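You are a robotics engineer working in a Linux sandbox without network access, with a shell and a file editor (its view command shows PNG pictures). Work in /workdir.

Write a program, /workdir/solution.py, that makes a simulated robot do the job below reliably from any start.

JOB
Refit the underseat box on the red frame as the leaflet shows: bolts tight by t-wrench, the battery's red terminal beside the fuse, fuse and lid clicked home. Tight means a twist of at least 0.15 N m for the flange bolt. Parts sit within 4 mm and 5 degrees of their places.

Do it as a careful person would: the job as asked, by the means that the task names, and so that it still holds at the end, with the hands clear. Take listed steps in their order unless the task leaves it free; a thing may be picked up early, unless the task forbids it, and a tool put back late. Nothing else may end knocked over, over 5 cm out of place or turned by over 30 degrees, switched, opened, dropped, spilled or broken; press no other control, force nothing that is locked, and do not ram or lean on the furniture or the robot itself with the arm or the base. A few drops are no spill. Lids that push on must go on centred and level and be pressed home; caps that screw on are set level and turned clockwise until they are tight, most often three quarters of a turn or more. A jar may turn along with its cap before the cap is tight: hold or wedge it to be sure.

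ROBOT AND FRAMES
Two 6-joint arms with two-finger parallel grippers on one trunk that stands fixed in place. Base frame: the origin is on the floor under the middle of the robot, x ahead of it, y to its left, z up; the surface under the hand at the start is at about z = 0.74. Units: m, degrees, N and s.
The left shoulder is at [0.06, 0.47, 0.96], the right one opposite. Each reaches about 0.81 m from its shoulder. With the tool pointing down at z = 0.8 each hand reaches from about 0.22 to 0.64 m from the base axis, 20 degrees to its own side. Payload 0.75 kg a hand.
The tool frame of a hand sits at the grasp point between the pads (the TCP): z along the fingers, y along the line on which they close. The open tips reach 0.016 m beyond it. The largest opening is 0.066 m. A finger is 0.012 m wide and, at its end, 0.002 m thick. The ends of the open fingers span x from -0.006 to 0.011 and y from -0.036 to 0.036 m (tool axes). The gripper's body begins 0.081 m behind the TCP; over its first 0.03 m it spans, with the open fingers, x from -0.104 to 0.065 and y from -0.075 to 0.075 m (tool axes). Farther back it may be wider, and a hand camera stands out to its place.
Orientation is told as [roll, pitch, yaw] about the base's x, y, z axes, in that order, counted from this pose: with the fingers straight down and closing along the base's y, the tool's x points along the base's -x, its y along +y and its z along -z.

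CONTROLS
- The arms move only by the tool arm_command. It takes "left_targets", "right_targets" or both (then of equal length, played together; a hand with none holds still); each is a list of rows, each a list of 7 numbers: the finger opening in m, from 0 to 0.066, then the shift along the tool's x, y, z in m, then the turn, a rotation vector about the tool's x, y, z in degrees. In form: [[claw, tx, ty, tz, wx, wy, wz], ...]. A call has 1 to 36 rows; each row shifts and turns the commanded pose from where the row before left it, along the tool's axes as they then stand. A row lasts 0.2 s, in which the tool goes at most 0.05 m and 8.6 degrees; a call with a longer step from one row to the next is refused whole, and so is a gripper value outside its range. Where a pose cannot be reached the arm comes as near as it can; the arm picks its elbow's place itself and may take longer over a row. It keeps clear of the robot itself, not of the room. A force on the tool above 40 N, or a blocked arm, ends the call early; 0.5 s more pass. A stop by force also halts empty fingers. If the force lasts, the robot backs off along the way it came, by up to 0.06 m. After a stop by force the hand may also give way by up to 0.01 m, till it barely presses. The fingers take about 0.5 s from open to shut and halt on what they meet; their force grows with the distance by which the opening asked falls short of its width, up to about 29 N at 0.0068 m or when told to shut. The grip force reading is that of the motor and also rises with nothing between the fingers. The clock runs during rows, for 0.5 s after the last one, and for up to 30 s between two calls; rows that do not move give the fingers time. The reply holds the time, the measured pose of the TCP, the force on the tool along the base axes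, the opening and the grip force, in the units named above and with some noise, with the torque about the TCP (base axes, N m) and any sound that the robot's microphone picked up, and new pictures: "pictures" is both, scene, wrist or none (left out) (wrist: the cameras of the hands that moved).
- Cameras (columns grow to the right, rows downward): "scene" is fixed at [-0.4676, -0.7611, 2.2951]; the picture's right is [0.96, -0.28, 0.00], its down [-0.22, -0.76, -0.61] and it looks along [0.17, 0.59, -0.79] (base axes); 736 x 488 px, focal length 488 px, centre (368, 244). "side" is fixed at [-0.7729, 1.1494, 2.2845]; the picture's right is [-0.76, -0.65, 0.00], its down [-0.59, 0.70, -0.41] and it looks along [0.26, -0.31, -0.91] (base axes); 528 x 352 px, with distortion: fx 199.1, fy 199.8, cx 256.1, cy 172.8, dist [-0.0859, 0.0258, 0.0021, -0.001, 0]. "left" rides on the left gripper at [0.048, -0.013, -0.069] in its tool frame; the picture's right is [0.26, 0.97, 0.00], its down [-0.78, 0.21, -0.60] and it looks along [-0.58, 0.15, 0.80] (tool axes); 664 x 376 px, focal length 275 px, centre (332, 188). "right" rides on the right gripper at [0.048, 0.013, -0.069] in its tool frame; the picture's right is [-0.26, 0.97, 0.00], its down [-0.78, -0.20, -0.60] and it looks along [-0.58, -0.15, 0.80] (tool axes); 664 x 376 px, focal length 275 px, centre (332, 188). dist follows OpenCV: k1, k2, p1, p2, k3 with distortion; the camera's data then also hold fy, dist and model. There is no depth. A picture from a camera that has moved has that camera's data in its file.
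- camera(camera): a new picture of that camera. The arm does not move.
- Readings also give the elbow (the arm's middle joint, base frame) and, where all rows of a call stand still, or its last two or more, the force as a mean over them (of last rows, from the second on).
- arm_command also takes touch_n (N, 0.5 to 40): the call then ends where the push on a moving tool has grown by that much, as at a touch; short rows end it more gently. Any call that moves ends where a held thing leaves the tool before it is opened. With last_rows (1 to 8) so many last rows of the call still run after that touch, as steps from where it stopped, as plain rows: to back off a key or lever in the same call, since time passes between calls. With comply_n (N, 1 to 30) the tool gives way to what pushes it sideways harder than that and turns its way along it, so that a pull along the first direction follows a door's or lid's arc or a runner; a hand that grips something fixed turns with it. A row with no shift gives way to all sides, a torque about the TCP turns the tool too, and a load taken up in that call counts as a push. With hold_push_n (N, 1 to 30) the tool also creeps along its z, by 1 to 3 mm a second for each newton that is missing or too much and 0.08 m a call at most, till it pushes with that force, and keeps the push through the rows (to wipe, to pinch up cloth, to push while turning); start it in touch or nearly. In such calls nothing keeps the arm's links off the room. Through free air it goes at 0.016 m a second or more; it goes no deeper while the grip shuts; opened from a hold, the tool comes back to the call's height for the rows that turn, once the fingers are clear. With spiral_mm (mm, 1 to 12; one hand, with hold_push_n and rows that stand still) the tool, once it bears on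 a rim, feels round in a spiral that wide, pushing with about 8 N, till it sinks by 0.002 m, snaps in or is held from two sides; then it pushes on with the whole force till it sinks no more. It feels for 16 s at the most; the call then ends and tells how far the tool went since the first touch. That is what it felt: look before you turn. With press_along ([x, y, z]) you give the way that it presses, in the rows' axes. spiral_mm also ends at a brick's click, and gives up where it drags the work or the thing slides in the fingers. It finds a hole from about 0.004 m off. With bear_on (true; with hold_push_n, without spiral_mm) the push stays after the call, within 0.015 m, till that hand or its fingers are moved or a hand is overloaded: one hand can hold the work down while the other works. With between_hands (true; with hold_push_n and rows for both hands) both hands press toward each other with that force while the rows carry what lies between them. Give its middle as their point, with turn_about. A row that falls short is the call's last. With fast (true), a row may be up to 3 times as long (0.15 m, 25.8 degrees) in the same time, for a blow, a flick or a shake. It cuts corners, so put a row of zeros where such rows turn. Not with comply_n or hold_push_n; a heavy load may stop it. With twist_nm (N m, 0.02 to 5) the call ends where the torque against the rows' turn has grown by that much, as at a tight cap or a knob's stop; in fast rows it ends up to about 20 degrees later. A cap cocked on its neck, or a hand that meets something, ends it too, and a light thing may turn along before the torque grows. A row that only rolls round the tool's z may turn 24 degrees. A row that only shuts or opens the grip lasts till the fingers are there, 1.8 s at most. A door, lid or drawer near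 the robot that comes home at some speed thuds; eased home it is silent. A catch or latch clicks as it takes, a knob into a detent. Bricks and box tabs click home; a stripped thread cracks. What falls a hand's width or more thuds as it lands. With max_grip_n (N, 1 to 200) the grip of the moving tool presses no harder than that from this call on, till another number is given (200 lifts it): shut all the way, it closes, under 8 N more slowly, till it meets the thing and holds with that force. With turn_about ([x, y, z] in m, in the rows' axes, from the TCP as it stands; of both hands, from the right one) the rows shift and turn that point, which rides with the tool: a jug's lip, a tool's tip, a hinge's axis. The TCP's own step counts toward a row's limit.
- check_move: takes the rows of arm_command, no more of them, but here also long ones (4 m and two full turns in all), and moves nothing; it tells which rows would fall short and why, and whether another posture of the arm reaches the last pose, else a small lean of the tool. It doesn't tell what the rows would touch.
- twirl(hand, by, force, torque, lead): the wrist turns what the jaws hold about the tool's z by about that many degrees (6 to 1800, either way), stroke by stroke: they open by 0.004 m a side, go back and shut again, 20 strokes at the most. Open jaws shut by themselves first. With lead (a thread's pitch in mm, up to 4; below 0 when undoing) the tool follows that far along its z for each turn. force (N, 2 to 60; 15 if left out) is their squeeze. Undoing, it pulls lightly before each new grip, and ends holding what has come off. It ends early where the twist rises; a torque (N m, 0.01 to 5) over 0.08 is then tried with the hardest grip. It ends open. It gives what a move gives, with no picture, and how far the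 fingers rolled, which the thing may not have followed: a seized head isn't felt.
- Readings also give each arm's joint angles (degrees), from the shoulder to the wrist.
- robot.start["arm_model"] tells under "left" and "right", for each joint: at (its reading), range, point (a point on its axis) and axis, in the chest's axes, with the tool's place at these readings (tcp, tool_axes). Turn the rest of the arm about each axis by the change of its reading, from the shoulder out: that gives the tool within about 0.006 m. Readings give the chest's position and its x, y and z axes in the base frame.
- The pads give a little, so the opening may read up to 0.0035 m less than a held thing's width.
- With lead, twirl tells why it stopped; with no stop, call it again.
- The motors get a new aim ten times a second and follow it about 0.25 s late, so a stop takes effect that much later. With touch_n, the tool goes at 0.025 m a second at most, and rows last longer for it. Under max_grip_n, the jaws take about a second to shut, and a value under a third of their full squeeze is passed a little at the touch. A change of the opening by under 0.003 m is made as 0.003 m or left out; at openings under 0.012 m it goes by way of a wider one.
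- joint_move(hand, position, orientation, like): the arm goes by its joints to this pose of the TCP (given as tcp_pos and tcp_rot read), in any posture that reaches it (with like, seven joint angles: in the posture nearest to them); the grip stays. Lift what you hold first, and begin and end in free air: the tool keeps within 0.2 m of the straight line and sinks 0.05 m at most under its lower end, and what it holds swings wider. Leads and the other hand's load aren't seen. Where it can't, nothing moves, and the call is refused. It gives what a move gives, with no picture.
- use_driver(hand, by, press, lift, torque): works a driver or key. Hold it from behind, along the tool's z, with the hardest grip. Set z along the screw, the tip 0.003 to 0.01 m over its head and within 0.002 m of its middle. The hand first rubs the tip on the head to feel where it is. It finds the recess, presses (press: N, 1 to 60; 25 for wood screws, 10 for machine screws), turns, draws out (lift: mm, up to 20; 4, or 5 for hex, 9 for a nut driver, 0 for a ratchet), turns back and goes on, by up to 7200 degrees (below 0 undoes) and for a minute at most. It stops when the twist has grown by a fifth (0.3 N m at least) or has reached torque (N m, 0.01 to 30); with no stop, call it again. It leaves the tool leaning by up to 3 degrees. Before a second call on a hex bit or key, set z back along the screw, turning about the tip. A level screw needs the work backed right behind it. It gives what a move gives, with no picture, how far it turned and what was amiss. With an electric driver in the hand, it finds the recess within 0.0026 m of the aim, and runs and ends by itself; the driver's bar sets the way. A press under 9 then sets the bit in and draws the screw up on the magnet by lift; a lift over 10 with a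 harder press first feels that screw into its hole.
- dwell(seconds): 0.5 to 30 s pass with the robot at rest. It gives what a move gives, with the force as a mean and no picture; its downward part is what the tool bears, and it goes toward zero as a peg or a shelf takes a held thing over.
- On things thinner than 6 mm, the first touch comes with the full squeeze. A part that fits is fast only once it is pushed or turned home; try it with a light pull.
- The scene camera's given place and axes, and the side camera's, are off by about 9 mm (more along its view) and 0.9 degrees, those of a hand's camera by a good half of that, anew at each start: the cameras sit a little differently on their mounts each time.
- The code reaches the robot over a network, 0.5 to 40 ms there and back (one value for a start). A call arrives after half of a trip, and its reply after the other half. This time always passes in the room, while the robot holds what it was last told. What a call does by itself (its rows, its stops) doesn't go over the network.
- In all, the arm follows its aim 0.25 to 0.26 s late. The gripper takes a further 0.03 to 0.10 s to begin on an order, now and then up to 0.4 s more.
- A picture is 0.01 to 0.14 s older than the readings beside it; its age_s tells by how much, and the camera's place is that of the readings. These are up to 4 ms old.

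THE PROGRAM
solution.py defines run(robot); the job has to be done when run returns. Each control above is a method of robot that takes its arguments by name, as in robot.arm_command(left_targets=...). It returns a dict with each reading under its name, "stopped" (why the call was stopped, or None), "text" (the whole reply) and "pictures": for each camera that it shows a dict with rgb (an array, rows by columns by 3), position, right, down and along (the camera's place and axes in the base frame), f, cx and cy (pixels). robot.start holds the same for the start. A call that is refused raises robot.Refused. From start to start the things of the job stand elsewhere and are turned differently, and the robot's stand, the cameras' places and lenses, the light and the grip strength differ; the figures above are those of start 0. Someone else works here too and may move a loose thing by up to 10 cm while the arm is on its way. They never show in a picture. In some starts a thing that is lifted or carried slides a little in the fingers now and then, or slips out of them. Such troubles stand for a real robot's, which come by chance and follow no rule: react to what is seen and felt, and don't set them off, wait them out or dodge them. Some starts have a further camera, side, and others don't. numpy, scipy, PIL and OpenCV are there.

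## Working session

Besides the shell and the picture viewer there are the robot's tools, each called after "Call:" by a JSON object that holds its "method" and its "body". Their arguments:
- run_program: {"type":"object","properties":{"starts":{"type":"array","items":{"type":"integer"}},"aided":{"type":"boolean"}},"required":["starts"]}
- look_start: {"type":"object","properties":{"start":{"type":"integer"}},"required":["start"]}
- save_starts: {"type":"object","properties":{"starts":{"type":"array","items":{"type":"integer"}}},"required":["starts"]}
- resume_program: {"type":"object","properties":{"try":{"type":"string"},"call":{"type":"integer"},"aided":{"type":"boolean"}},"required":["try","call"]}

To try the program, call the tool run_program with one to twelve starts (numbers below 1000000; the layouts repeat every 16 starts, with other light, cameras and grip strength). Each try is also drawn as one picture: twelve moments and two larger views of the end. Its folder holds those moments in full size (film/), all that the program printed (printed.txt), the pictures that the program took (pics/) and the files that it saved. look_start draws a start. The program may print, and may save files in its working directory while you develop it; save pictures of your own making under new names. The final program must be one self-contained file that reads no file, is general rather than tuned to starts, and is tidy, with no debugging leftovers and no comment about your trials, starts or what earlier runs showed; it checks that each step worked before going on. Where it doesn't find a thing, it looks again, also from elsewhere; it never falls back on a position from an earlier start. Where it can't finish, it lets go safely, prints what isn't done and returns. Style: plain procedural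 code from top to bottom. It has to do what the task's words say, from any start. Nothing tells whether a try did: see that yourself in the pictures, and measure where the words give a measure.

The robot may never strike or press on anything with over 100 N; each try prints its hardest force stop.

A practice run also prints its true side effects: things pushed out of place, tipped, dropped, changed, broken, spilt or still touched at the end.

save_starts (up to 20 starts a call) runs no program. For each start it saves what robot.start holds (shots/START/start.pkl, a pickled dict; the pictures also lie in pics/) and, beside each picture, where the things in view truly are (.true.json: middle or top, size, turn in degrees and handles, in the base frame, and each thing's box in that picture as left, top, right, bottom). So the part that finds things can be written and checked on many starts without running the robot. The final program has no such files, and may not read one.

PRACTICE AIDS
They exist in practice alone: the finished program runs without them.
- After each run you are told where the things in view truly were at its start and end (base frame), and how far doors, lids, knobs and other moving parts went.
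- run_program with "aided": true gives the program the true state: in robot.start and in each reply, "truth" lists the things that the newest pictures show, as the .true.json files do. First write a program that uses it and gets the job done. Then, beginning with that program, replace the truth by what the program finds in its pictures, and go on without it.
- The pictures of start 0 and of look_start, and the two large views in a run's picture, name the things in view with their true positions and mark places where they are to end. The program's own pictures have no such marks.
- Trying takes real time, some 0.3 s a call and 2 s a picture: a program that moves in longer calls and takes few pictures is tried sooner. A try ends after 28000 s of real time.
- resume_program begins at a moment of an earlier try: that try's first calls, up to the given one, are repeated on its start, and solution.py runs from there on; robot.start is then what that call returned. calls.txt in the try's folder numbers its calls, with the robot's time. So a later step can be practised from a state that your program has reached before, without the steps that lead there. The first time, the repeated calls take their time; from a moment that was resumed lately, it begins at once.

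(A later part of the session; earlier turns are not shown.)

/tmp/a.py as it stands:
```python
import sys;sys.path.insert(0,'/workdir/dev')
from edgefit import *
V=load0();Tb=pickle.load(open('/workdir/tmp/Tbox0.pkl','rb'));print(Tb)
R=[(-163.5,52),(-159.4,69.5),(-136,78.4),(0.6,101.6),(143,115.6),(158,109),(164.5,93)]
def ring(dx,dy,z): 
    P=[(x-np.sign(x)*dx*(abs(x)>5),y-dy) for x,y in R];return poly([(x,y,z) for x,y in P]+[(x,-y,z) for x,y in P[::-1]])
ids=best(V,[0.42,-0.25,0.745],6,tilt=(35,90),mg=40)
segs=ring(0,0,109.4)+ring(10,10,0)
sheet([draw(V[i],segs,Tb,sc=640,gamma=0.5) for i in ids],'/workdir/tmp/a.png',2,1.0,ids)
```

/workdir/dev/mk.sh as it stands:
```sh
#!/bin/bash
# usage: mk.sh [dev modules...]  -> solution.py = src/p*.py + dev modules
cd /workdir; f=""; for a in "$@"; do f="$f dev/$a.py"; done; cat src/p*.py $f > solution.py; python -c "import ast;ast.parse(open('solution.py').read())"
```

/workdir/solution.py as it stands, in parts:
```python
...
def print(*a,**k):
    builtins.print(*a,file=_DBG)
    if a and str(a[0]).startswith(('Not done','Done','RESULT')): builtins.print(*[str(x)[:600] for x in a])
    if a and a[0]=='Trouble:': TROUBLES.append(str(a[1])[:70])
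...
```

```bash
cd /workdir; ls src; cat src/p9_*.py 2>/dev/null || cat src/p9.py
```

```text
p1.py
p2.py
p3.py
p4.py
p5.py
p6.py
p7.py
p7a.py
p7b.py
p7c.py
p8.py
p9.py
p9a.py
p9b.py


# ------------------------------------------------------ the box and its parts

def hole(name, n, height):
    return at(PLACE[name], np.r_[HOLES[n], height] * MM)


def see_ring(views, model, point):
    """The middle of a hole or collar that is expected at a point."""
    T, score = refine(views, model, shift(point), [2, 2, 0.7, 0, 0, 0], (3, 2, 2, 1, 1, 0, 0, 0))
    print('   ring', ((T[:3, 3] - point) * 1000).round(1), round(score, 2))  # DBG
    if score < 0.15:
        raise Failed('a hole for a bolt is not seen')
    return T[:3, 3]


def see_box(x, tilt=0.3):
    """Look at the part of the box around x (mm), and note where the box is as seen from there."""
    views = look(at(PLACE['box'], np.array([x, 0, 105]) * MM), 0.2, 3, ('box', 'frame', 'battery'), (0, 40))
    B, score = refine(views, BOX, PLACE['box'], [2, 2, 3 * tilt, tilt, 0.7 * tilt, 0.5])
    print('   box', desc(B), round(score, 2), NOW['is']('box', B))  # DBG
    if score < SURE:
        raise Failed('the box is not seen on the frame')
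    put('box', B)


def fit_box():
    """Clear the frame, note where two of its holes are, and lower the box into it."""
    seat = level(PLACE['frame']) @ up(BOX_RISE * MM)
    for name in ['fuse'] + BOLTS:
        if name in WORLD and cv2.pointPolygonTest(np.float32(RIM), at(inv(seat), middle(name))[:2] / MM, True) > -45:
            fetch(name, [])
    for n in {0, 2} - set(THREADS):
        views = look(hole('frame', n, PLATE_TOP), 0.15, 3, ('frame',), (0, 35))
        THREADS[n] = see_ring(views, THREAD, hole('frame', n, PLATE_TOP)), views
    first, second = THREADS[0][0], THREADS[2][0]
    R = rz(bearing(second - first) - bearing(HOLES[2] - HOLES[0]))
    seat = pose(R, (first + second) / 2 - R @ np.r_[(HOLES[0] + HOLES[2]) / 2, PLATE_TOP - BOX_RISE] * MM)
    h, _ = fetch('box', [lifts(up(0.02) @ seat, 0.125)])
    for height in (0.135, 0.122, 0.075, 0.03):
        T = up(height) @ seat @ inv(ARM[h]['inside'])
        line(h, T, step=0.005)
        learn(h)
        settle(h, T, ARM[h]['centre'], 0.002, 0.15, 4)
        print('   box at', height, desc(inv(seat) @ held(h)), 'strain', strain(h, joints(h)))  # DBG
        if height > 0.05:
            check_hold(h)
    line(h, up(0.006) @ seat @ inv(ARM[h]['inside']), step=0.004)
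    put('box', seat)
    let_go(h, 0.012, 0.06)
    see_box(0, 0.8)
    if apart(PLACE['box'], seat) > 0.006 or angle(PLACE['box'], seat) > 2 or PLACE['box'][2, 3] > seat[2, 3] + 0.003:
        raise Failed('the box does not sit on the frame')
    FITTED.add('box')


def collar_error(n):
    """How far the n-th collar has to move to be over its hole, as seen from where the hole was seen."""
    thread, views = THREADS[n]
    park(OTHER[views[0]['hand']])
    above = thread + (COLLAR_TOP + BOX_RISE - PLATE_TOP) * MM * Z
    return (above - see_ring([look_again(view) for view in views], COLLAR, above)) * [1, 1, 0]


def drag_box(end, by):
    """Take the wall of the box near one of its ends, and shift it a little."""
    options = [(effort(h, 'box', lifts(PLACE['box'], 0.03), how, 0.014), h, how)
               for h in HANDS for how in wall_grips((105 * end, 120 * end), 4)]
    cost, h, how = min(options, key=lambda option: option[0])
    if np.isinf(cost):
        raise Failed('no hand reaches the end of the box')
    park(OTHER[h])
    T = PLACE['box'] @ how['tool']
    go_above(h, T, 0.03, 0.014)
    pinch(h, T, 0.014)
    slide = ((here(h) - T)[:3, 3] @ T[:3, 1]) * T[:3, 1]
    settle(h, shift((by - slide) * [1, 1, 0]) @ here(h), tolerance=0.0004, tries=5)
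    let_go(h, 0.014, 0.03)


def line_up_box():
    """Bring the collars of the box over the frame's holes."""
    for attempt in range(8):
        errors = {np.sign(HOLES[n][0]): collar_error(n) for n in THREADS}
        print('   line up', {k: (e * 1000).round(1) for k, e in errors.items()})  # DBG
        end = max(errors, key=lambda end: np.linalg.norm(errors[end]))
        if np.linalg.norm(errors[end]) < 0.0011 + 0.00015 * attempt:
            return
        see_box(140 * end)
        drag_box(end, 0.85 * errors[end])
    raise Failed('the box could not be lined up with the holes')


def stands(name, seat):
    """Tell if a bolt that was set down near its seat is seen to stand there."""
    if name not in WORLD or apart(PLACE[name], seat) > 0.004:
        return False
    views = look(middle(name), 0.13, 2, (name, 'box'), (25, 60))
    P, score = max((refine(views, BOLT, seat @ pose(rz(yaw)), [1, 1, 1, 3, 3, 8], solids=WORLD['box'])
                    for yaw in (0, 20, 40)), key=lambda fit: fit[1])
    print('   started', desc(inv(seat) @ P), round(score, 2), NOW['is'](name, P))  # DBG
    upright = score > 0.12 and slant(P[:3, 2]) < 8 and P[2, 3] < seat[2, 3] + 0.003
    put(name, level(P) if upright else P)
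    return upright


def start_bolt(n):
    """Set a bolt into the n-th hole and give it a first turn with the fingers."""
    name = BOLTS[n]
    collar = hole('box', n, COLLAR_TOP)
    if not stands(name, shift(collar + 0.0048 * Z)):
        seat = shift(see_ring(look(collar, 0.15, 3, ('box', 'frame'), (0, 40)), COLLAR, collar) + 0.0048 * Z)
        stages = (0, 0), (0, 20), (0, 40), (0.03, 40), (0.03, 20), (0.03, 0)
        endings = [[up(z) @ seat @ pose(rz(yaw - turn)) for z, turn in stages] for yaw in range(0, 360, 15)]
        h, way = fetch(name, endings)
        T = enter(h, way[0], 0.0052, 0.0065, 0.0012, 0.012, check_hold)
        foot = at(T, ARM[h]['inside'][:3, 3])
        qs = trace(h, ARM[h]['q'], [up(-0.003) @ about(foot, rz(-turn)) @ T for turn in range(5, 41, 5)])
        if qs is None or not follow(h, qs):
            raise Failed('the %s cannot be turned' % name)
        print('   turned', desc(inv(seat) @ held(h)), NOW['spy'](h))  # DBG
        put(name, seat)
        let_go(h, 0.022, 0.03)
        if not stands(name, seat):
            raise Failed('the %s does not stand in its hole' % name)
    FITTED.add(name)


def press_home(h, T):
    """Lower the held thing to T and push it straight down, harder each time, until it is heard to click."""
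    clicks = NOW['clicks']
    line(h, T, step=0.003)
    q = ARM[h]['q']
    down = torques(h, q, -Z, PAD)
    for force in (4, 8, 12, 16):
        send(h, [aim(h, q, np.clip(down / 0.05, -1, 1)) + np.degrees(force * down / STIFFNESS)] * 3)
        print('   press', force, desc(held(h)), NOW['read'][h + '_wrist_force'], NOW['read'][h + '_ft_torque'])  # DBG
        if NOW['clicks'] > clicks:
            return
    raise Failed('the %s does not click home' % ARM[h]['thing'])


def sits(seat):
    """Tell if the battery, if it was set down near its seat, is seen to sit there."""
    if 'battery' not in WORLD or apart(PLACE['battery'], seat) > 0.04:
        return False
    views = look(middle('battery') + 0.045 * Z, 0.2, 2, ('box', 'battery'))
    P, score = refine(views, BATTERY, PLACE['battery'], [2, 2, 3, 2, 2, 2], solids=WORLD['box'])
    print('   fitted', desc(inv(seat) @ P), round(score, 2), NOW['is']('battery', P))  # DBG
    put('battery', P)
    return score > 0.15 and apart(P @ up(0.07), seat @ up(0.07)) < 0.004 and angle(P, seat) < 4


def fit_battery():
    """The battery's red terminal is at its low y, as is the fuse in the box."""
    see_box(-110)
    seat = PLACE['box'] @ shift(np.array([-111.9, 0, 4.4]) * MM)
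    if not sits(seat):
        h, _ = fetch('battery', [lifts(up(0.015) @ seat, 0.1)])
        T = enter(h, seat, 0.0296, 0.006, 0.002, 0.04, check_hold)
        low = next((z for z in (0.002, 0.005, 0.008, 0.012)
                    if least_room(h, straight(h, ARM[h]['q'], up(z) @ T), 0.044, ('load',), 0.002) > 0.001), 0.015)
        line(h, up(low) @ T, step=0.004)
        print('   lowered', low, desc(inv(seat) @ held(h)), NOW['spy'](h))  # DBG
        put('battery', seat)
        let_go(h, 0.046, 0.05)
        if not sits(seat):
            raise Failed('the battery does not sit in its well')
    FITTED.add('battery')


def fit_fuse():
    if 'fuse' in FITTED:
        return
    see_box(SOCKET[0])
    h, way = fetch('fuse', [lifts(PLACE['box'] @ pose(rz(yaw), (SOCKET - 14 * Z) * MM), 0.06) for yaw in (0, 180)])
    seat = up(-0.003) @ way[0]
    press_home(h, enter(h, seat, 0.011, 0.008, 0.0008, 0.015, check_hold))
    put('fuse', seat)
    FITTED.add('fuse')
    let_go(h, 0.03, 0.06)


def fit_lid():
    if 'lid' in FITTED:
        return
    see_box(-107)
    seat = PLACE['box'] @ shift(np.array([-107, 0, 99.5]) * MM)
    h, _ = fetch('lid', [lifts(seat, 0.04)])
    I = ARM[h]['inside']
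    line(h, up(0.014) @ seat @ inv(I), step=0.008)
    learn(h)
    settle(h, up(0.013) @ seat @ inv(I), I[:3, 3], 0.0005, 0.06)
    press_home(h, seat @ inv(I))
    put('lid', seat)
    FITTED.add('lid')
    let_go(h, 0.026, 0.04)
```

```bash
cd /workdir; cat src/p9a.py src/p9b.py
```

```text
# --------------------------------------------------------------- the wrench

SHAFT = 0.113, 0.0047                      # the height of the grip on the shaft, and the shaft's tool z in it
BAR = 0.1595, 0.022                        # the same for the grip along the bar
TWIST = 0.28                               # N m; a bolt is tight from 0.15 on
UNLADEN = 'wrench', 'load', 'other arm'    # left out when the room round the wrench is judged


def beside(W, azimuth, height, depth):
    """The pose of a level tool that points along an azimuth and has the wrench at W between its fingers."""
    return W @ tool_on(pointing(azimuth - bearing(W[:3, 0]), 90), Z * height, np.array([PAD[0], 0, depth]))


def over(h, point, azimuth):
    """The tool's pose that holds the wrench upright on a point while it points along an azimuth."""
    T = inv(ARM[h]['inside'])
    return pose(rz(azimuth - bearing(T[:3, 2])), point) @ T


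def sweep(h, point):
    """The lowest and the highest azimuth between which a hand can swing round the wrench on a point."""
    spans = [[]]
    for azimuth in bearing(point - SHOULDER[h]) + np.arange(-87, 88, 3):
        qs = [posture(h, beside(shift(point), azimuth, *where), 4) for where in (SHAFT, BAR)]
        if all(q is not None and q[4] < -12 and clearance(h, q, 0.066, UNLADEN) > 0.004 for q in qs):
            spans[-1].append(azimuth)
        else:
            spans.append([])
    span = max(spans, key=len)
    if len(span) < 22:
        raise Failed('the %s hand has no room to turn the wrench' % h)
    return span[0], span[-1]


def swing(h, point, azimuth, gap=None, **options):
    """Turn the tool about the upright line through a point until it points along an azimuth."""
    T = goal(h)
    by = wrap(azimuth - bearing(T[:3, 2]))
    qs = trace(h, ARM[h]['q'], [about(point, rz(turn)) @ T for turn in np.linspace(0, by, int(abs(by) / 6) + 2)[1:]])
    if qs is None:
        raise Failed('the %s hand cannot swing the wrench' % h)
    return follow(h, qs, gap, **options)


def evidence(views, W, solids, drops=(0,), blur=0, parts=(STEM, HANDLE)):
    """How much the views bear out some parts of the wrench, if it is lower than W by each of `drops` (mm)."""
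    changes, stem = -np.outer(drops, [*W[:3, 2], 0, 0, 0]), [block(W, (-6.5, 6.5), (-6.5, 6.5), (0, 154))]
    found = [edge_scores(views, part, W, changes, blur, [*solids, *stem * (part is HANDLE)]) for part in parts]
    return sum((scores - 0.05) * weight for scores, weight in found)


def fit_wrench(views, W, spread, solids, drops, pivot):
    """The wrench's likely poses near W, or lower by one of `drops` (mm), with their scores. Its bar may be
    turned any way unless `spread` leaves no doubt of that."""
    W = refine(views, STEM, W, np.multiply(spread, [1, 1, 0, 1, 1, 0]), (3, 2, 1), solids, pivot=pivot)[0]
    yaws = np.arange(-90, 90, 4) if spread[5] else [0]
    table = np.float32([evidence(views, W @ pose(rz(yaw)), solids, drops, 2) for yaw in yaws])
    table -= np.add.outer(0.05 * np.abs(yaws), 0.15 * np.abs(drops))
    return [refine(views, WRENCH, W @ pose(rz(yaws[i]), -drops[j] * MM * Z), np.multiply(spread, 0.7),
                   (2, 1, 1, 0, 0), solids, pivot=pivot) for i, j in peaks(table - table.min() + 1, 5)[:3]]


def see_wrench(views, W, spread, h=None):
    """The pose of the wrench that should be at W. It may lean on its foot, or have swung and slid in a hand."""
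    if h:
        T = here(h)
        pivot, solids = at(T, [PAD[0], 0, SHAFT[1]]), finger_solids(T, opening(h))
        drops = np.arange(-3, (BAR[0] - at(inv(W), pivot)[2]) / MM, 1.5)
        moved = [shift(depth * MM * T[:3, 2]) @ about(pivot, rot(T[:3, 1], swing)) @ W
                 for swing in range(-40, 41, 2) for depth in (-3, 0, 3)]
    else:
        pivot, solids, drops = W[:3, 3], (), np.arange(-3, 4, 1.5)
        moved = [about(pivot, rot(lean, 1)) @ W for lean in lattice((-8, 8), (-8, 8), (0, 0), 1.6) / MM]
    table = np.array([evidence(views, P, solids, drops, 2, [STEM]) - 0.15 * np.abs(drops) for P in moved])
    guesses, fits = [(W, drops)], []
    for i in np.argsort(-table.max(1)):
        if all(angle(moved[i], other) > 2.5 for other, _ in guesses[1:]):
            drop = drops[table[i].argmax()]
            guesses.append((moved[i] @ up(-drop * MM), drops - drop))
    for some in (guesses[:2], guesses[2:8]):
        fits += [fit for P, lower in some for fit in fit_wrench(views, P, spread, solids, lower, pivot)]
        seen, score = max(fits, key=lambda fit: evidence(views, fit[0], solids)[0]
                          - 0.05 * angle(fit[0], W) - 150 * apart(fit[0], W))
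        print('   wrench', desc(seen), round(score, 2), NOW['is']('wrench', seen))  # DBG
        if score > 0.33 and np.linalg.norm(seen[:3, 2] - W[:3, 2]) < 0.05:
            break
    if score < 0.18:
        raise Failed('the wrench is not seen')
    return seen


def check_wrench(h, views=()):
    """See how the wrench sits in a hand: with its own camera, and with the other hand's views of the bar or
    else with that hand's camera as it watches the socket."""
    if not 0.004 < opening(h) < 0.012:
        raise Failed('the wrench is not in the hand')
    spread = [1.5, 1.5, 2, 1.5, 1.5, 4 if views else 0]
    views = views or [dict(view, camera=NOW['watch'] @ view['camera']) for view in [snap(OTHER[h])]]
    carry(h, 'wrench', inv(here(h)) @ see_wrench([snap(h), *views], held(h), spread, h))


def swung(h):
    return abs(ARM[h]['inside'][2, 2]) > 0.22


def watch_bar(h):
    """Have the other hand look down on the wrench in a hand."""
    views = look(at(held(h), 0.13 * Z), 0.25, 2, (), (25, 62), OTHER[h])
    if views:
        check_wrench(h, views)
    park(OTHER[h])


def watch_socket(h, W, name):
    """Have the other hand watch the socket go down to W and onto a thing, which shows by how much that
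    hand's camera is off."""
    WORLD['wrench'] = [part for turn in range(-30, 31, 10) for part in wrench_blocks(W @ pose(rz(turn), 0.005 * Z))]
    views = look(middle(name) + 0.04 * Z, 0.17, 1, ('wrench',), (50, 90), OTHER[h])
    del WORLD['wrench']
    if not views:
        raise Failed('the %s hand cannot watch the wrench' % OTHER[h])
    P, score = refine(views, kind(name)['model'], PLACE[name], [0.8, 0.8, 0.8, 0, 0, 1], (1, 1, 0, 0, 0))
    print('   watch', ((P - PLACE[name])[:3, 3] * 1000).round(1), round(score, 2), [np.linalg.norm(v['camera'][:3, 3] - middle(name)).round(3) for v in views])  # DBG
    NOW['watch'] = shift((PLACE[name] - P)[:3, 3] * (score > 0.15))
    check_wrench(h)


def grasp_shaft(h):
    """Shut the fingers, which are round the shaft, on the wrench."""
    if not 0.004 < grip(h, 0) < 0.012:
        raise Failed('the fingers missed the wrench')
    I = inv(here(h)) @ PLACE['wrench']
    shaft = at(I, at(inv(I), PAD) * Z)
    carry(h, 'wrench', shift(-shaft[1] * Y) @ about(shaft, rz(wrap(180 - bearing(I[:3, 2])))) @ I)


def reach_wrench(h, azimuth, height=SHAFT[0]):
    """Come to the upright wrench from the side, and take it by its shaft."""
    T = beside(PLACE['wrench'], azimuth, height, SHAFT[1])
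    travel(h, solve(h, T @ up(-0.06), posture(h, T), 1.5), 0.066)
    put('wrench', see_wrench([snap(h)], PLACE['wrench'], [1, 1, 0.5, 0.5, 0.5, 0]))
    T = beside(PLACE['wrench'], azimuth, height, SHAFT[1])
    line(h, T, 0.026, step=0.008)
    learn(h)
    settle(h, T, tolerance=0.001, lever=0.05, tries=4)
    grasp_shaft(h)


def leave_wrench(h):
    """Open the fingers and back away from the upright wrench."""
    put('wrench', held(h))
    hold(h)
    follow(h, [joints(h)], 0.026)
    line(h, goal(h) @ up(-0.06), step=0.01)


def best_azimuth(h, point):
    """The azimuth from which a hand best comes to the wrench on a point and lifts it, in sight of the other."""
    def cost(azimuth):
        T = beside(shift(point), azimuth, *SHAFT)
        q = posture(h, T, 6)
        way = None if q is None else trace(h, q, [T @ up(-0.03), T @ up(-0.06), T @ up(-0.03), up(0.04) @ T, up(0.1) @ T])
        room = least_room(h, way, 0.066, UNLADEN)
        turned = abs(azimuth - radial) + 0.3 * SIDE[h] * azimuth
        return turned - 5000 * min(room, 0.02) + 3 * max(0, 30 - abs(0 if q is None else q[4]))

    radial = bearing(point - SHOULDER[h])
    return min(radial + np.arange(-100, 101, 10), key=cost)


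def pass_wrench(g):
    """Give the wrench from a hand to the other, which takes it beside the first one's fingers."""
    h, point = OTHER[g], np.array([0.36, 0, PLACE['box'][2, 3] + 0.18])
    travel(g, posture(g, over(g, point, -65 * SIDE[g])))
    watch_bar(g)
    put('wrench', held(g))
    height = at(inv(ARM[g]['inside']), PAD)[2]
    reach_wrench(h, -65 * SIDE[h], SHAFT[0] if abs(height - SHAFT[0]) > 0.03 else height - 0.032)
    leave_wrench(g)
    del WORLD['wrench']
    park(g)


def get_wrench(h):
    """Have the wrench square in a hand: from where it stands, and by way of the other hand if need be."""
    if not holder('wrench'):
        views = look(middle('wrench'), 0.22, 3, ('wrench',), (20, 70))
        put('wrench', see_wrench(views, PLACE['wrench'], [1.5, 1.5, 1, 1, 1, 4]))
        point = PLACE['wrench'][:3, 3]
        if apart(PLACE['stand'], PLACE['wrench']) < 0.02:
            put('stand', refine(views, STAND, PLACE['stand'], [1.5, 1.5, 0.5, 0, 0, 1], solids=WORLD['wrench'])[0])
            print('   stand', desc(PLACE['stand']))  # DBG
        g = 'left' if point[1] > 0 else 'right'
        reach_wrench(g, best_azimuth(g, point))
        line(g, up(0.1) @ goal(g), step=0.008)
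    if holder('wrench') == h and swung(h):
        pass_wrench(h)
    if holder('wrench') != h:
        pass_wrench(OTHER[h])


def hover(h, point, azimuth, height):
    """Bring the wrench above a point, and see that it is still square in the hand."""
    go_above(h, over(h, point, azimuth), height)
    watch_bar(h)
    if swung(h):
        raise Failed('the wrench has swung in the fingers')
    return over(h, point, azimuth) @ ARM[h]['inside']


def engage(h, name, azimuth):
    """Set the socket on the head of a bolt, flats to flats, with the hand within 30 degrees of an azimuth."""
    point = at(PLACE[name], 0.0015 * Z)
    W = hover(h, point, azimuth, 0.075)
    W = W @ pose(rz(wrap(bearing(PLACE[name][:3, 0]) - bearing(W[:3, 0]), 60)))
    line(h, up(0.03) @ W @ inv(ARM[h]['inside']), step=0.01)
    watch_socket(h, W, name)
    enter(h, W, 0.0075, 0.008, 0.0013, 0.03, check_wrench, (11, -11, 23, -23))
    put('wrench', pose(rz(bearing(held(h)[:3, 0])), point))
    hold(h)
    follow(h, [joints(h)], 0.026)
    park(OTHER[h])
    line(h, beside(PLACE['wrench'], bearing(goal(h)[:3, 2]), *SHAFT))
    see_bar(h, name)


def see_bar(h, name, azimuth=None):
    """Open the hand wide and note how the wrench and the bolt under it are turned, if need be as also seen
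    from another azimuth. Gives the bar's bearing."""
    grip(h, 0.066)
    views = [snap(h)]
    if azimuth is not None:
        swing(h, PLACE['wrench'][:3, 3], azimuth)
        views.append(snap(h))
    yaw = bearing(see_wrench(views, PLACE['wrench'], [1, 1, 1, 1, 1, 3])[:3, 0])
    put('wrench', pose(rz(yaw), PLACE['wrench'][:3, 3]))
    put(name, pose(rz(yaw + 5), PLACE[name][:3, 3]))
    return yaw


def clockwise(before, after):
    """How far the bar has been turned between two of its bearings."""
    return (before - after + 25) % 180 - 25


def run_down(h, name, low, high):
    """Spin the wrench by its shaft, stroke by stroke, until it slips in the fingers."""
    point = PLACE['wrench'][:3, 3]
    for stroke in range(int(3000 / (high - low))):
        before = bearing(PLACE['wrench'][:3, 0])
        swing(h, point, high, 0.026)
        learn(h)
        grip(h, 0)
        swing(h, point, low)
        gap = opening(h)  # DBG
        short = clockwise(before, see_bar(h, name)) < 0.75 * (high - low)
        print('   stroke', stroke, round(clockwise(before, bearing(PLACE['wrench'][:3, 0]))), round(high - low), gap)  # DBG
        if short and clockwise(before, see_bar(h, name, low + 50)) < 0.75 * (high - low):
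            return
    raise Failed('the bolt does not seat')


def pull_bar(h, name, azimuth, low):
    """Take the wrench along its bar and turn it toward `low`. Tells if the twist came to be enough, and how
    far the wrench has turned."""
    point = PLACE['wrench'][:3, 3]
    T = beside(PLACE['wrench'], azimuth, *BAR)
    swing(h, point, azimuth, 0.066)
    line(h, up(SHAFT[0] - BAR[0]) @ T)
    line(h, T, step=0.01)
    learn(h)
    settle(h, T, tolerance=0.001, lever=0.05, tries=3)
    if not 0.006 < grip(h, 0) < 0.012:
        raise Failed('the fingers missed the bar')
    ran = swing(h, point, low, twist_nm=TWIST)
    print('   pulled', ran, round(azimuth - bearing(here(h)[:3, 2])), round(azimuth - low), opening(h), NOW['read'][h + '_ft_torque'])  # DBG
    follow(h, [joints(h)], 0.066)
    line(h, beside(PLACE['wrench'], bearing(goal(h)[:3, 2]), SHAFT[0], BAR[1]), step=0.01)
    line(h, beside(PLACE['wrench'], bearing(goal(h)[:3, 2]), *SHAFT))
    return not ran, clockwise(azimuth, see_bar(h, name, azimuth + 5))


def lift_wrench(h, azimuth):
    """Take the wrench by its shaft and lift it off the bolt."""
    swing(h, PLACE['wrench'][:3, 3], azimuth, 0.026)
    learn(h)
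    settle(h, beside(PLACE['wrench'], azimuth, *SHAFT), tolerance=0.001, lever=0.05, tries=3)
    grasp_shaft(h)
    line(h, up(0.075) @ goal(h), step=0.005)


def tighten(n):
    """Run the n-th bolt down with the wrench, and tighten it by the bar."""
    name = BOLTS[n]
    h = 'left' if PLACE[name][1, 3] > PLACE['box'][1, 3] else 'right'
    get_wrench(h)
    place = PLACE[name][:2, 3]
    seated = np.r_[place, hole('box', n, COLLAR_TOP)[2]]
    low, high = sweep(h, seated)
    centre = (low + high) / 2
    print('   sweep', low, high)  # DBG
    engage(h, name, centre)
    stops, turned = 0, 0
    for attempt in range(10):
        if not attempt or turned > 70:
            run_down(h, name, max(low, centre - 57), min(high, centre + 57))
            turned = 0
        put('wrench', pose(PLACE['wrench'][:3, :3], seated + 0.0015 * Z))
        put(name, pose(PLACE[name][:3, :3], seated))
        azimuth = low + (bearing(PLACE['wrench'][:3, 0]) - low) % 180
        if not low + 40 < azimuth < high:
            turn = -60 if azimuth - 60 > low + 40 and azimuth - 60 < high else 60
            lift_wrench(h, centre - turn / 2)
            engage(h, name, centre + turn / 2)
            continue
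        stopped, more = pull_bar(h, name, azimuth, max(low, azimuth - 55))
        stops, turned = stops + stopped, turned + more
        print('   tight?', stops, round(turned))  # DBG
        if stopped and (turned > 20 or stops > 1):
            return lift_wrench(h, centre)
    raise Failed('the %s does not get tight' % name)


def return_wrench():
    h = 'left' if PLACE['stand'][1, 3] > 0 else 'right'
    get_wrench(h)
    point = at(PLACE['stand'], STAND_FLOOR * MM * Z)
    W = hover(h, point, best_azimuth(h, point), 0.115)
    line(h, up(0.07) @ W @ inv(ARM[h]['inside']), step=0.01)
    watch_socket(h, up(0.04) @ W, 'stand')
    T = enter(h, W, (STAND_TOP - STAND_FLOOR) * MM, 0.008, 0.0016, 0.1, check_wrench)
    line(h, up(0.001) @ T, step=0.006)
    print('   in stand', desc(inv(W) @ held(h)), NOW['spy'](h))  # DBG
    leave_wrench(h)
    if see_wrench([snap(h)], W, [1, 1, 2, 1.5, 1.5, 3])[2, 3] > point[2] + 0.01:
        raise Failed('the wrench does not stand in its stand')


# ------------------------------------------------------------------ the job

def set_down(h):
    """Lower the held thing straight down onto whatever is under it, and let go."""
    name = ARM[h]['thing']
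    points = np.r_[at(held(h), kind(name).get('body', outline(name))), at(here(h), hand_points(opening(h)))]
    drop = next(z for z in np.arange(0, 1, 0.002) if distances(points - z * Z).min() < 0.001)
    line(h, up(-drop) @ here(h), step=0.005)
    put(name, held(h))
    let_go(h, min(opening(h) + 0.012, 0.066), 0.03)


def recover():
    """After a mishap: put down what is held, or note where it was lost, and get the hands clear."""
    for name in ('unseen', 'astray', *[ARM[h]['thing'] for h in HANDS]):
        WORLD.pop(name, None)
    for h in HANDS:
        name = ARM[h]['thing']
        if name and opening(h) < 0.0015:
            PLACE[name] = held(h)
            hold(h)
        elif name and name != 'wrench':
            try:
                places = rest_places(name, held(h)[:3, 3])
                put_down(h, (places + [where_taken(h)])[ways_on(h, [], places, 0).argmin()])
            except Failed:
                if ARM[h]['thing']:
                    set_down(h)
        if not ARM[h]['thing']:
            grip(h, min(opening(h) + 0.012, 0.066))
            park(h)


STEPS = [('finding the things', explore, ()), ('the box on the frame', fit_box, ()),
         ('lining up the box', line_up_box, ()),
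         *[('starting %s' % name, start_bolt, (n,)) for n, name in enumerate(BOLTS)],
         *[('tightening %s' % name, tighten, (n,)) for n, name in enumerate(BOLTS)],
         ('the wrench back in its stand', return_wrench, ()),
         ('the battery', fit_battery, ()), ('the fuse', fit_fuse, ()), ('the lid', fit_lid, ())]


def do(step, arguments):
    """Do a step, trying again after a mishap; tells if it got done."""
    for attempt in range(5):
        NOW['chance'] = attempt
        try:
            if attempt:
                recover()
            step(*arguments)
            return True
        except (Failed, NOW['robot'].Refused) as trouble:
            print('Trouble:', trouble)
    return False


def run(robot):
    begin(robot)
    left = list(STEPS)
    while left and do(*left[0][1:]):
        left.pop(0)
    if holder('wrench') and not do(return_wrench, ()) and holder('wrench'):
        do(set_down, (holder('wrench'),))
    do(recover, ())
    print('Not done: ' + ', '.join(what for what, _, _ in left) if left else 'Done.')
```

```bash
cd /workdir; cat src/p7c.py; cat dev/dbg.py dev/stop.py dev/short.py
```

```text
BOLTS = ['bolt %d' % n for n in (1, 2, 3, 4)]
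BENCH = np.array([0.52, 0]), np.array([0.28, 0.66])    # the middle and the half size of what the hands can reach
SURE = 0.27                                            # a large thing that fits with this score is there
COLOURS = np.array([[1, 1, 1], [2, 0, -2], [-1, 2, -1]]).T * [1 / 3, 0.7, 0.7]


def put(name, P):
    """Note where a thing is."""
    PLACE[name] = P
    WORLD[name] = kind(name)['blocks'](P)


def middle(name, P=None):
    return at(PLACE[name] if P is None else P, np.array(kind(name)['centre']) * MM)


def floors(place):
    """The heights of what a small thing at about a place may lie on."""
    heights = place[2] + np.arange(-24, 16, 0.5) * MM
    columns = [np.r_[xy, 0] + heights[:, None] * Z for xy in ring(6, 4) * MM + place[:2]]
    solid = [heights[distances(column, BOLTS + ['fuse', 'astray']) < 0] for column in columns]
    return {inside[-1] for inside in solid if len(inside)}


def levels(name):
    """The heights above the table on which a thing may lie, once it has been carried about."""
    if name == 'box':
        return np.array([0, BOX_RISE, 45, 80, PLATE_TOP]) * MM
    in_box = [4.4, COLLAR_TOP] + ([] if 'lies' in kind(name) else [34, 99.5])
    return np.array([0] + [BOX_RISE + z for z in in_box if 'box' in FITTED]) * MM


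def redness(views, points):
    colours = [cv2.remap(view['rgb'], np.float32(project(view['camera'], points))[None], None, cv2.INTER_LINEAR)
               for view in views]
    return np.mean(np.log(np.array(colours) + 25.0) @ [1, -0.5, -0.5])


def distinctness(view, model, T):
    """How much the colours within a shape's outline differ from all around it, and suit the thing: the fuse
    is yellow, and a bolt is not brown."""
    pixels = np.clip(project(view['camera'], at(T, model['points'])), 0, [WIDTH - 1, HEIGHT - 1])
    corner = np.maximum(pixels.min(0) - 10, 0).astype(int)
    part = tuple(slice(a, int(b) + 10) for a, b in zip(corner, pixels.max(0)))[::-1]
    free, image = view['free'][part], log_image(dict(rgb=view['rgb'][part]))
    mask = np.zeros_like(free)
    for faces in model['solids']:
        own = (model['points'] @ faces[:, :3].T - faces[:, 3]).max(1) < 0.1 * MM
        cv2.fillConvexPoly(mask, cv2.convexHull(np.int32((pixels[own] - corner) * 8 + 0.5)), 1, shift=3)
    away = cv2.distanceTransform(1 - mask, cv2.DIST_L2, 3)
    inside, around = image[cv2.erode(mask, np.ones((3, 3))) * free > 0], image[(away > 2.5) & (away < 8)]
    if min(len(inside), len(around)) < 10:
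        return 0
    gaps = np.percentile(cdist(inside[::len(inside) // 300 + 1] @ COLOURS, around @ COLOURS), 3, axis=1)
    alien = 1.2 - 2 * np.percentile(yellowness(inside), 75) if model is FUSE else np.percentile(inside @ [1, 0, -1], 75)
    return 0.5 * np.mean(gaps / (gaps + 0.08)) - 0.3 * max(0, alien)


def likeness(name, views, T):
    """The pose near T of the fuse or a bolt, and how well its edges and colours bear it out."""
    model = kind(name)['model']
    T, score = refine(views, model, T, [1, 1, 0.7, 3, 3, 6], (1.3, 1, 1, 0, 0, 0))
    return T, score + sum(distinctness(view, model, T) for view in views) / max(len(views), 1)


def ruled_out(name, P):
    """A small thing cannot be inside another, nor where the fingers keep missing it; and a collar of the box
    only looks like a bolt on its head."""
    centre = middle(name, P)
    collar = cdist(at(inv(PLACE['box']), [centre])[:, :2], HOLES * MM).min() < 0.005 and P[2, 2] < -0.9
    misses = sum(np.linalg.norm(centre - other) < 0.008 for other in NOW['missed'])
    return collar or misses > 2 or distances(centre[None], ('table', 'astray', name))[0] < 0.002


def fit_small(name, views, place):
    """The pose and likeness of a bolt or fuse that lies, in whatever way, close to a place."""
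    K, views = kind(name), showing(views, place)[:3]
    grid = np.pad(lattice((-11, 11), (-11, 11), (0, 0), 1.4) / MM, ((0, 0), (0, 3)))
    fits = []
    for R in K['lies']:
        found = []
        for floor, yaw in product(floors(place), range(0, 360 if abs(R[2, 2]) < 0.9 else 180, 18)):
            T = resting(K['model'], rz(yaw) @ R, np.r_[place[:2], floor])
            scores = edge_scores(views, K['model'], T, grid, 1.3)[0]
            found.append((scores.max(), shift(grid[scores.argmax(), :3] * MM) @ T))
        fits += [likeness(name, views, T) for _, T in sorted(found, key=lambda fit: -fit[0])[:3]]
    return max((fit for fit in fits if not ruled_out(name, fit[0])), key=lambda fit: fit[1], default=(shift(place), 0))


def fit_large(name, views, P):
    """The pose of a thing that stands at about P, or there the other way round, and its score."""
    views = showing(views, middle(name, P))[:6]
    spread = [2.5, 2.5, 1, 0.3, 0.3, 1.5] if P[2, 3] < NOW['table'] + 0.01 else [4, 4, 7, 4, 4, 2.5]
    P, score = max((refine(views, kind(name)['model'], P @ pose(rz(turn)), spread) for turn in (0, 180)),
                   key=lambda fit: fit[1])
    if name == 'battery' and views:
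        pad = lattice((-16, 6), (34, 54), (86.7, 86.7), 4)
        if redness(views, at(P, pad)) > redness(views, at(P, pad * [1, -1, 1])):
            P, score = refine(views, BATTERY, P @ pose(rz(180)), spread)
    return P, score


def find_large(name, views, centre, reach, heights):
    """Find a thing in the views, within `reach` of a place and at one of some heights above the table."""
    fits = [fit_large(name, views, P) for floor in heights
            for P in candidates(views, kind(name)['model'], centre, reach, floor)]
    P, score = max(fits, key=lambda fit: fit[1], default=(None, 0))
    print('   found', name, P is not None and desc(P), round(score, 2))  # DBG
    if score > SURE:
        put(name, P)
    return score > SURE


def find_small(names, views, centre, reach, heights):
    """Look closer at each place where the views hint at the fuse or a bolt, until these are all found."""
    hints = [(mark, place) for floor in heights
             for mark, place in specks(names[0], views, centre, reach, NOW['table'] + floor + 0.009)
             if any(abs(place[2] - z - 0.005) < 0.011 for z in floors(place))
             and distances(place + np.outer([0.008, 0.02], Z), ('table', 'rack', 'astray')).min() > 0.003]
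    likely, certain = kind(names[0])['scores']
    close, tried, fits = [], [], []
    for _, place in sorted(hints, key=lambda hint: -hint[0]):
        if sum(score > certain for _, score in fits) == len(names) or len(tried) > 12 + 25 * np.max(reach):
            break
        if any(np.linalg.norm(place - other) < 0.007 for other in tried):
            continue
        tried.append(place)
        if len(showing(close, place, 0.26)) < 2:
            close = close[-20:] + look(place, 0.19, 2, ('astray',), (0, 35))
        P, score = fit_small(names[0], close, place)
        print('   speck', names[0], (place * 1000).round(), desc(P), round(score, 2), NOW['is'](names[0], P))  # DBG
        same = [fit for fit in fits if np.linalg.norm(middle(names[0], fit[0]) - middle(names[0], P)) < 0.011]
        if score > max([likely] + [fit[1] for fit in same]):
            fits = [fit for fit in fits if not any(fit is other for other in same)] + [(P, score)]
    for name, (P, _) in zip(names, sorted(fits, key=lambda fit: -fit[1])):
        put(name, P)
    return len(fits) >= len(names)


def map_room(marks):
    """From the marks of the survey: the free part of the bench, the leaning leaflet and the room's side."""
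    R = rz(wrap(bearing(PLACE['frame'][:3, 0]), 90))
    bench = marks[np.abs(marks[:, 2] - NOW['table']) < 0.002] @ R
    low, high = np.percentile(bench, (0.3, 99.7), axis=0) / MM
    NOW['spots'] = lattice((low[0] + 25, high[0] - 25), (low[1] + 25, high[1] - 25), [NOW['table'] / MM] * 2, 15) @ R.T
    side = min(-620, low[1] - 70, at(PLACE['box'], outline('box'))[:, 1].min() / MM - 70)
    WORLD['room'] = [TRUNK, block(np.eye(4), (-600, 600), (-1200, side), (0, 2000))]
    heights = marks[:, 2] - NOW['table']
    raised = marks[(heights > 0.025) & (heights < 0.13) & (distances(marks, ('table',)) > 0.02)] - Z * NOW['table']
    best = (0,)
    for yaw in np.arange(-40, 40, 0.5):
        T = pose(rz(yaw) @ ry(-LEAFLET_SLOPE), Z * NOW['table'])
        local = raised @ T[:3, :3]
        for depth in local[::len(local) // 100 + 1, 2]:
            flat = local[np.abs(local[:, 2] - depth) < 0.003]
            best = max(best, (len(flat), T, flat), key=lambda b: b[0])
    if best[0] > 7:
        (_, right, front), (_, left, _) = np.percentile(best[2], (2, 98), axis=0) / MM
        foot = -front / np.tan(np.radians(LEAFLET_SLOPE))
        WORLD['room'].append(block(best[1], (foot, foot + 335), (min(right, left - 450), max(left, right + 450)),
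                                   (front - 200, front + 6)))


def explore():
    """Calibrate the arms and find everything."""
    WORLD.clear()
    PLACE.clear()
    WORLD['room'] = UNSEEN
    views = survey()
    marks = calibrate(views)
    for name in ('frame', 'box', 'battery', 'lid', 'rack', 'wrench'):
        if not find_large(name, views, *BENCH, [STAND_FLOOR * MM * (name == 'wrench')]):
            raise Failed('the %s was not found' % name)
    stand = pose(rz(bearing(PLACE['rack'][:3, 0])), np.r_[PLACE['wrench'][:2, 3], NOW['table']])
    put('stand', stand)
    map_room(marks)
    if not all([find_small(names, views, *BENCH, [0]) for names in (['fuse'], BOLTS)]) and NOW['chance'] < 2:
        raise Failed('the fuse or a bolt was not found')


def seek(name):
    """Find a thing that isn't where it was: around that place, else anywhere on the bench or in the box."""
    def find(views, centre, reach):
        if 'lies' in kind(name):
            return find_small([name], views, centre, reach, levels(name))
        return find_large(name, views, centre, reach, levels(name))

    WORLD.pop(name, None)
    found = False
    if name in PLACE:
        last = middle(name)
        size = np.linalg.norm(outline(name) - np.array(kind(name)['centre']) * MM, axis=1).max() / MM
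        below = last - np.outer(np.arange(0, 0.6, 0.005), Z)
        centre = below[np.argmax(distances(below) < 0.01)]
        top = (centre[2] - NOW['table']) / MM + min(2 * size, 120)
        WORLD['astray'] = [block(shift(np.r_[centre[:2], NOW['table']]), *[(-size - 100, size + 100)] * 2, (0, top))]
        found = find(look(centre, 0.3, 6, list(WORLD), (0, 30)), centre, 0.14)
    if not found and 'box' in FITTED:
        views = [view for x in (-110, 0, 100) for view in
                 look(at(PLACE['box'], np.array([x, 0, 5]) * MM), 0.28, 3, ('astray',), (0, 20))]
        found = find(views, middle('box'), 0.2)
    found = found or find(survey(), *BENCH)
    WORLD.pop('astray', None)
    if not found:
        raise Failed('the %s was not found' % name)


def in_place(name, views):
    """Tell if the views show a thing about where it is believed to be, and note where exactly."""
    if 'lies' in kind(name):
        P, score = fit_small(name, views, middle(name))
    else:
        P, score = refine(showing(views, middle(name)), kind(name)['model'], PLACE[name], [3, 3, 0.5, 0.2, 0.2, 2.5])
    if views: print('   see', name, desc(P), round(score, 2), NOW['is'](name, P))  # DBG
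    there = score > kind(name).get('scores', [SURE])[0]
    if there:
        put(name, P)
    return there


def locate(name):
    """Look where a thing is now, and also its large neighbours: someone may have moved them."""
    for attempt in range(3):
        if name in WORLD:
            views = look(middle(name), 0.16 if 'lies' in kind(name) else 0.22, 2, (name,))
            if in_place(name, views):
                break
        seek(name)
    else:
        raise Failed('the %s was not found' % name)
    for other in ('battery', 'lid'):
        if other != name and other not in FITTED and np.linalg.norm((middle(other) - middle(name))[:2]) < 0.27:
            if not (other in WORLD and (in_place(other, showing(views, middle(other), 0.3))
                                        or in_place(other, look(middle(other), 0.25, 2, (other,))))):
                seek(other)
import pickle,time,traceback
np.set_printoptions(suppress=True,linewidth=200,precision=3)
import builtins
_DBG=open('debug.txt','w',buffering=1)
def print(*a,**k):
    builtins.print(*a,file=_DBG)
    if a and str(a[0]).startswith(('Not done','Done','RESULT')): builtins.print(*[str(x)[:600] for x in a])
    if a and a[0]=='Trouble:': TROUBLES.append(str(a[1])[:70])
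TROUBLES=[];LOG=[];EXTRA=[];PICS=[];SEEN=set()
_call,_snap=call,snap
def call(control,**kw):
    r=_call(control,**kw)
    if 'truth' in r: NOW['truth']=r['truth']
    for l in r['text'].split('\n'):
        k=l.split(':')[0]
        if not any(s in k for s in('_tcp','_force','_torque','_gap','_joint','_elbow','chest','allow a turn','mean force','age_s','camera','picture','taken','stops so far')) and k!='t' and l.strip(): print('   [%d %s] %s'%(BASE[0]+len(LOG)+1,control,l[:300]))
    LOG.append((control,kw,{k:v for k,v in r.items() if k not in('pictures',)}))
    return r
def snap(h):
    v=_snap(h);v['call']=len(LOG);v['truth']=NOW.get('truth');v['t']=NOW['read']['t'];v['other']=joints(OTHER[h]);PICS.append({k:x for k,x in v.items() if k not in('rgb','free')});return v
def dump():
    pickle.dump(dict(log=LOG,pics=PICS,arm=ARM,world=WORLD,place=PLACE,extra=EXTRA,now={k:v for k,v in NOW.items() if k not in('robot','is','spy')}),open('log.pkl','wb'))
def desc(T): return '%s tilt %.1f az %.1f yaw %.1f'%((T[:3,3]*1000).round(1),slant(T[:3,2]),bearing(T[:3,2]),bearing(T[:3,0]))
def show(tag,h):
    r=NOW['read'];print('[%d]'%len(LOG),tag,'t',r['t'],'pad',(at(here(h),PAD)*1000).round(1),'miss',((at(here(h),PAD)-at(goal(h),PAD))*1000).round(1),'dq',(joints(h)-ARM[h]['q']).round(1),'F',r[h+'_wrist_force'],'M',r[h+'_ft_torque'],'gap',r[h+'_finger_gap'],r[h+'_finger_force'])
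def tell(*names):
    for t in NOW.get('truth') or []:
        if any(n in t['name'] for n in names): print('   truth',t['name'],t['centre'],t['yaw'],t['tilt'],{k:v for k,v in t.items() if k not in('name','centre','yaw','tilt','size','box','foot_top_z')})
_settle=settle
def settle(h,T,point=PAD,*a,**k):
    n=len(LOG);r=_settle(h,T,point,*a,**k)
    print('   settle',r,len(LOG)-n,((at(here(h),point)-at(T,point))*1000).round(1),rvec((here(h)@inv(T))[:3,:3]).round(1));return r
NAMES={'box':'underseat box','battery':'slim battery','lid':'battery lid','fuse':'fuse block','bolt':'flange bolt','wrench':'short t-wrench'}
def truly(name,P):
    "nearest true thing of that kind in the recent pictures"
    n=name.split()[0];m=KIND[n]['model']['points'];c=at(P,(m.min(0)+m.max(0))/2)
    for v in PICS[::-1][:12]:
        L=[(np.linalg.norm(c-t['centre']),i,t) for i,t in enumerate(v['truth'] or []) if t['name']==NAMES[n]]
        if L and min(L)[0]<0.03:
            t=min(L)[2];return '| TRUE off %s yaw %.0f tilt %.0f'%(((c-t['centre'])*1000).round(1),t['yaw'],t['tilt'])
    return '| none'
def spy(h):
    if 'truth' not in NOW: return ''
    snap(h);return truly(ARM[h]['thing'],held(h))
NOW['extra']=EXTRA;NOW['is']=truly;NOW['spy']=spy
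import glob,os
BASE=[0];STOP=[99];TRIES=[9]
_do=do
def state(): return dict(arm=ARM,world=WORLD,place=PLACE,fitted=FITTED,threads={n:(p,[{k:v[k] for k in('hand','q')} for v in V]) for n,(p,V) in THREADS.items()},now={k:v for k,v in NOW.items() if k not in('robot','is','spy','extra')},random=RANDOM.bit_generator.state)
def do(step,arguments):
    k=next((i for i,s in enumerate(STEPS) if s[1:]==(step,arguments)),-1)
    if k>=0:
        call('dwell',seconds=0.5)
        pickle.dump(dict(state(),k=k,calls=BASE[0]+len(LOG)),open('ck_%02d.pkl'%k,'wb'))
    print('== step',k,STEPS[k][0] if k>=0 else 'end','call',BASE[0]+len(LOG),'t',NOW['read']['t'],'cpu %.0f'%time.process_time(),'pics',len(PICS),time.strftime('%H:%M:%S'))
    if k>=STOP[0]: return False
    def traced(*a):
        try: step(*a)
        except Failed: snapfail();print(''.join(traceback.format_exc().splitlines(True)[3::2][:0]),[f.name for f in traceback.extract_tb(sys.exc_info()[2])]);raise
    n=[0]
    def limited(*a):
        n[0]+=1
        if n[0]>TRIES[0] and k>=0: raise KeyboardInterrupt
        traced(*a)
    try: return _do(limited,arguments)
    except KeyboardInterrupt: return False
import sys
_run,_begin=run,begin
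def resume(robot):
    for f in sorted(glob.glob('/workdir/runs/*/ck_*.pkl'),key=os.path.getmtime)[::-1]:
        D=pickle.load(open(f,'rb'));r=D['now']['read']
        if abs(r['t']-robot.start['t'])<0.35 and np.abs(np.subtract(r['left_tcp_pos'],robot.start['left_tcp_pos'])).max()<0.002:
            ARM.update(D['arm']);WORLD.update(D['world']);PLACE.update(D['place']);FITTED.update(D['fitted']);THREADS.update(D.get('threads',{}));NOW.update(D['now']);RANDOM.bit_generator.state=D['random']
            NOW.update(robot=robot,read=robot.start);cv2.setNumThreads(1);BASE[0]=D['calls'];print('resumed',f);return D['k']
    raise RuntimeError('no checkpoint at %s'%robot.start['t'])
def run(robot):
    try:
        if robot.start['t']==0: return _run(robot)
        left=STEPS[resume(robot):]
        while left and do(*left[0][1:]): left.pop(0)
        do(recover,())
        print('Not done: '+left[0][0] if left else 'Done.')
    except BaseException: print(traceback.format_exc());raise
    finally:
        print('RESULT t',NOW['read']['t'],'cpu %.0f'%time.process_time(),'calls',len(LOG),'pics',len(PICS),'troubles',TROUBLES);dump()
def snapfail():
    tb=sys.exc_info()[2];loc=[]
    while tb:
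        f=tb.tb_frame;loc.append((f.f_code.co_name,{k:v for k,v in f.f_locals.items() if isinstance(v,(str,float,int,np.ndarray))}));tb=tb.tb_next
    pickle.dump(dict(state(),loc=loc),open('fail_%d.pkl'%(BASE[0]+len(LOG)),'wb'))
STOP[0]=99;TRIES[0]=3
STEPS[2:12]=[]
```

```bash
cd /workdir; dev/mk.sh dbg stop && python -m pyflakes solution.py 2>/dev/null | head; python - <<'E'
import ast,sys,builtins
src=open('/workdir/solution.py').read()
import symtable
t=symtable.symtable(src,'s','exec')
glob={s.get_name() for s in t.get_symbols() if s.is_assigned() or s.is_imported() or s.is_namespace()}
def walk(tt):
    for s in tt.get_symbols():
        if s.is_global() and s.is_referenced() and s.get_name() not in glob and not hasattr(builtins,s.get_name()): print('undefined',s.get_name(),'in',tt.get_name())
    for c in tt.get_children(): walk(c)
walk(t)
E
mkdir -p tmp/bak/src_1010; cp src/*.py tmp/bak/src_1010/; df -h /workdir | tail -1; du -sh runs
```

```text
/dev/vda        252G  8.2G   74G  10% /
5.0G	runs
```

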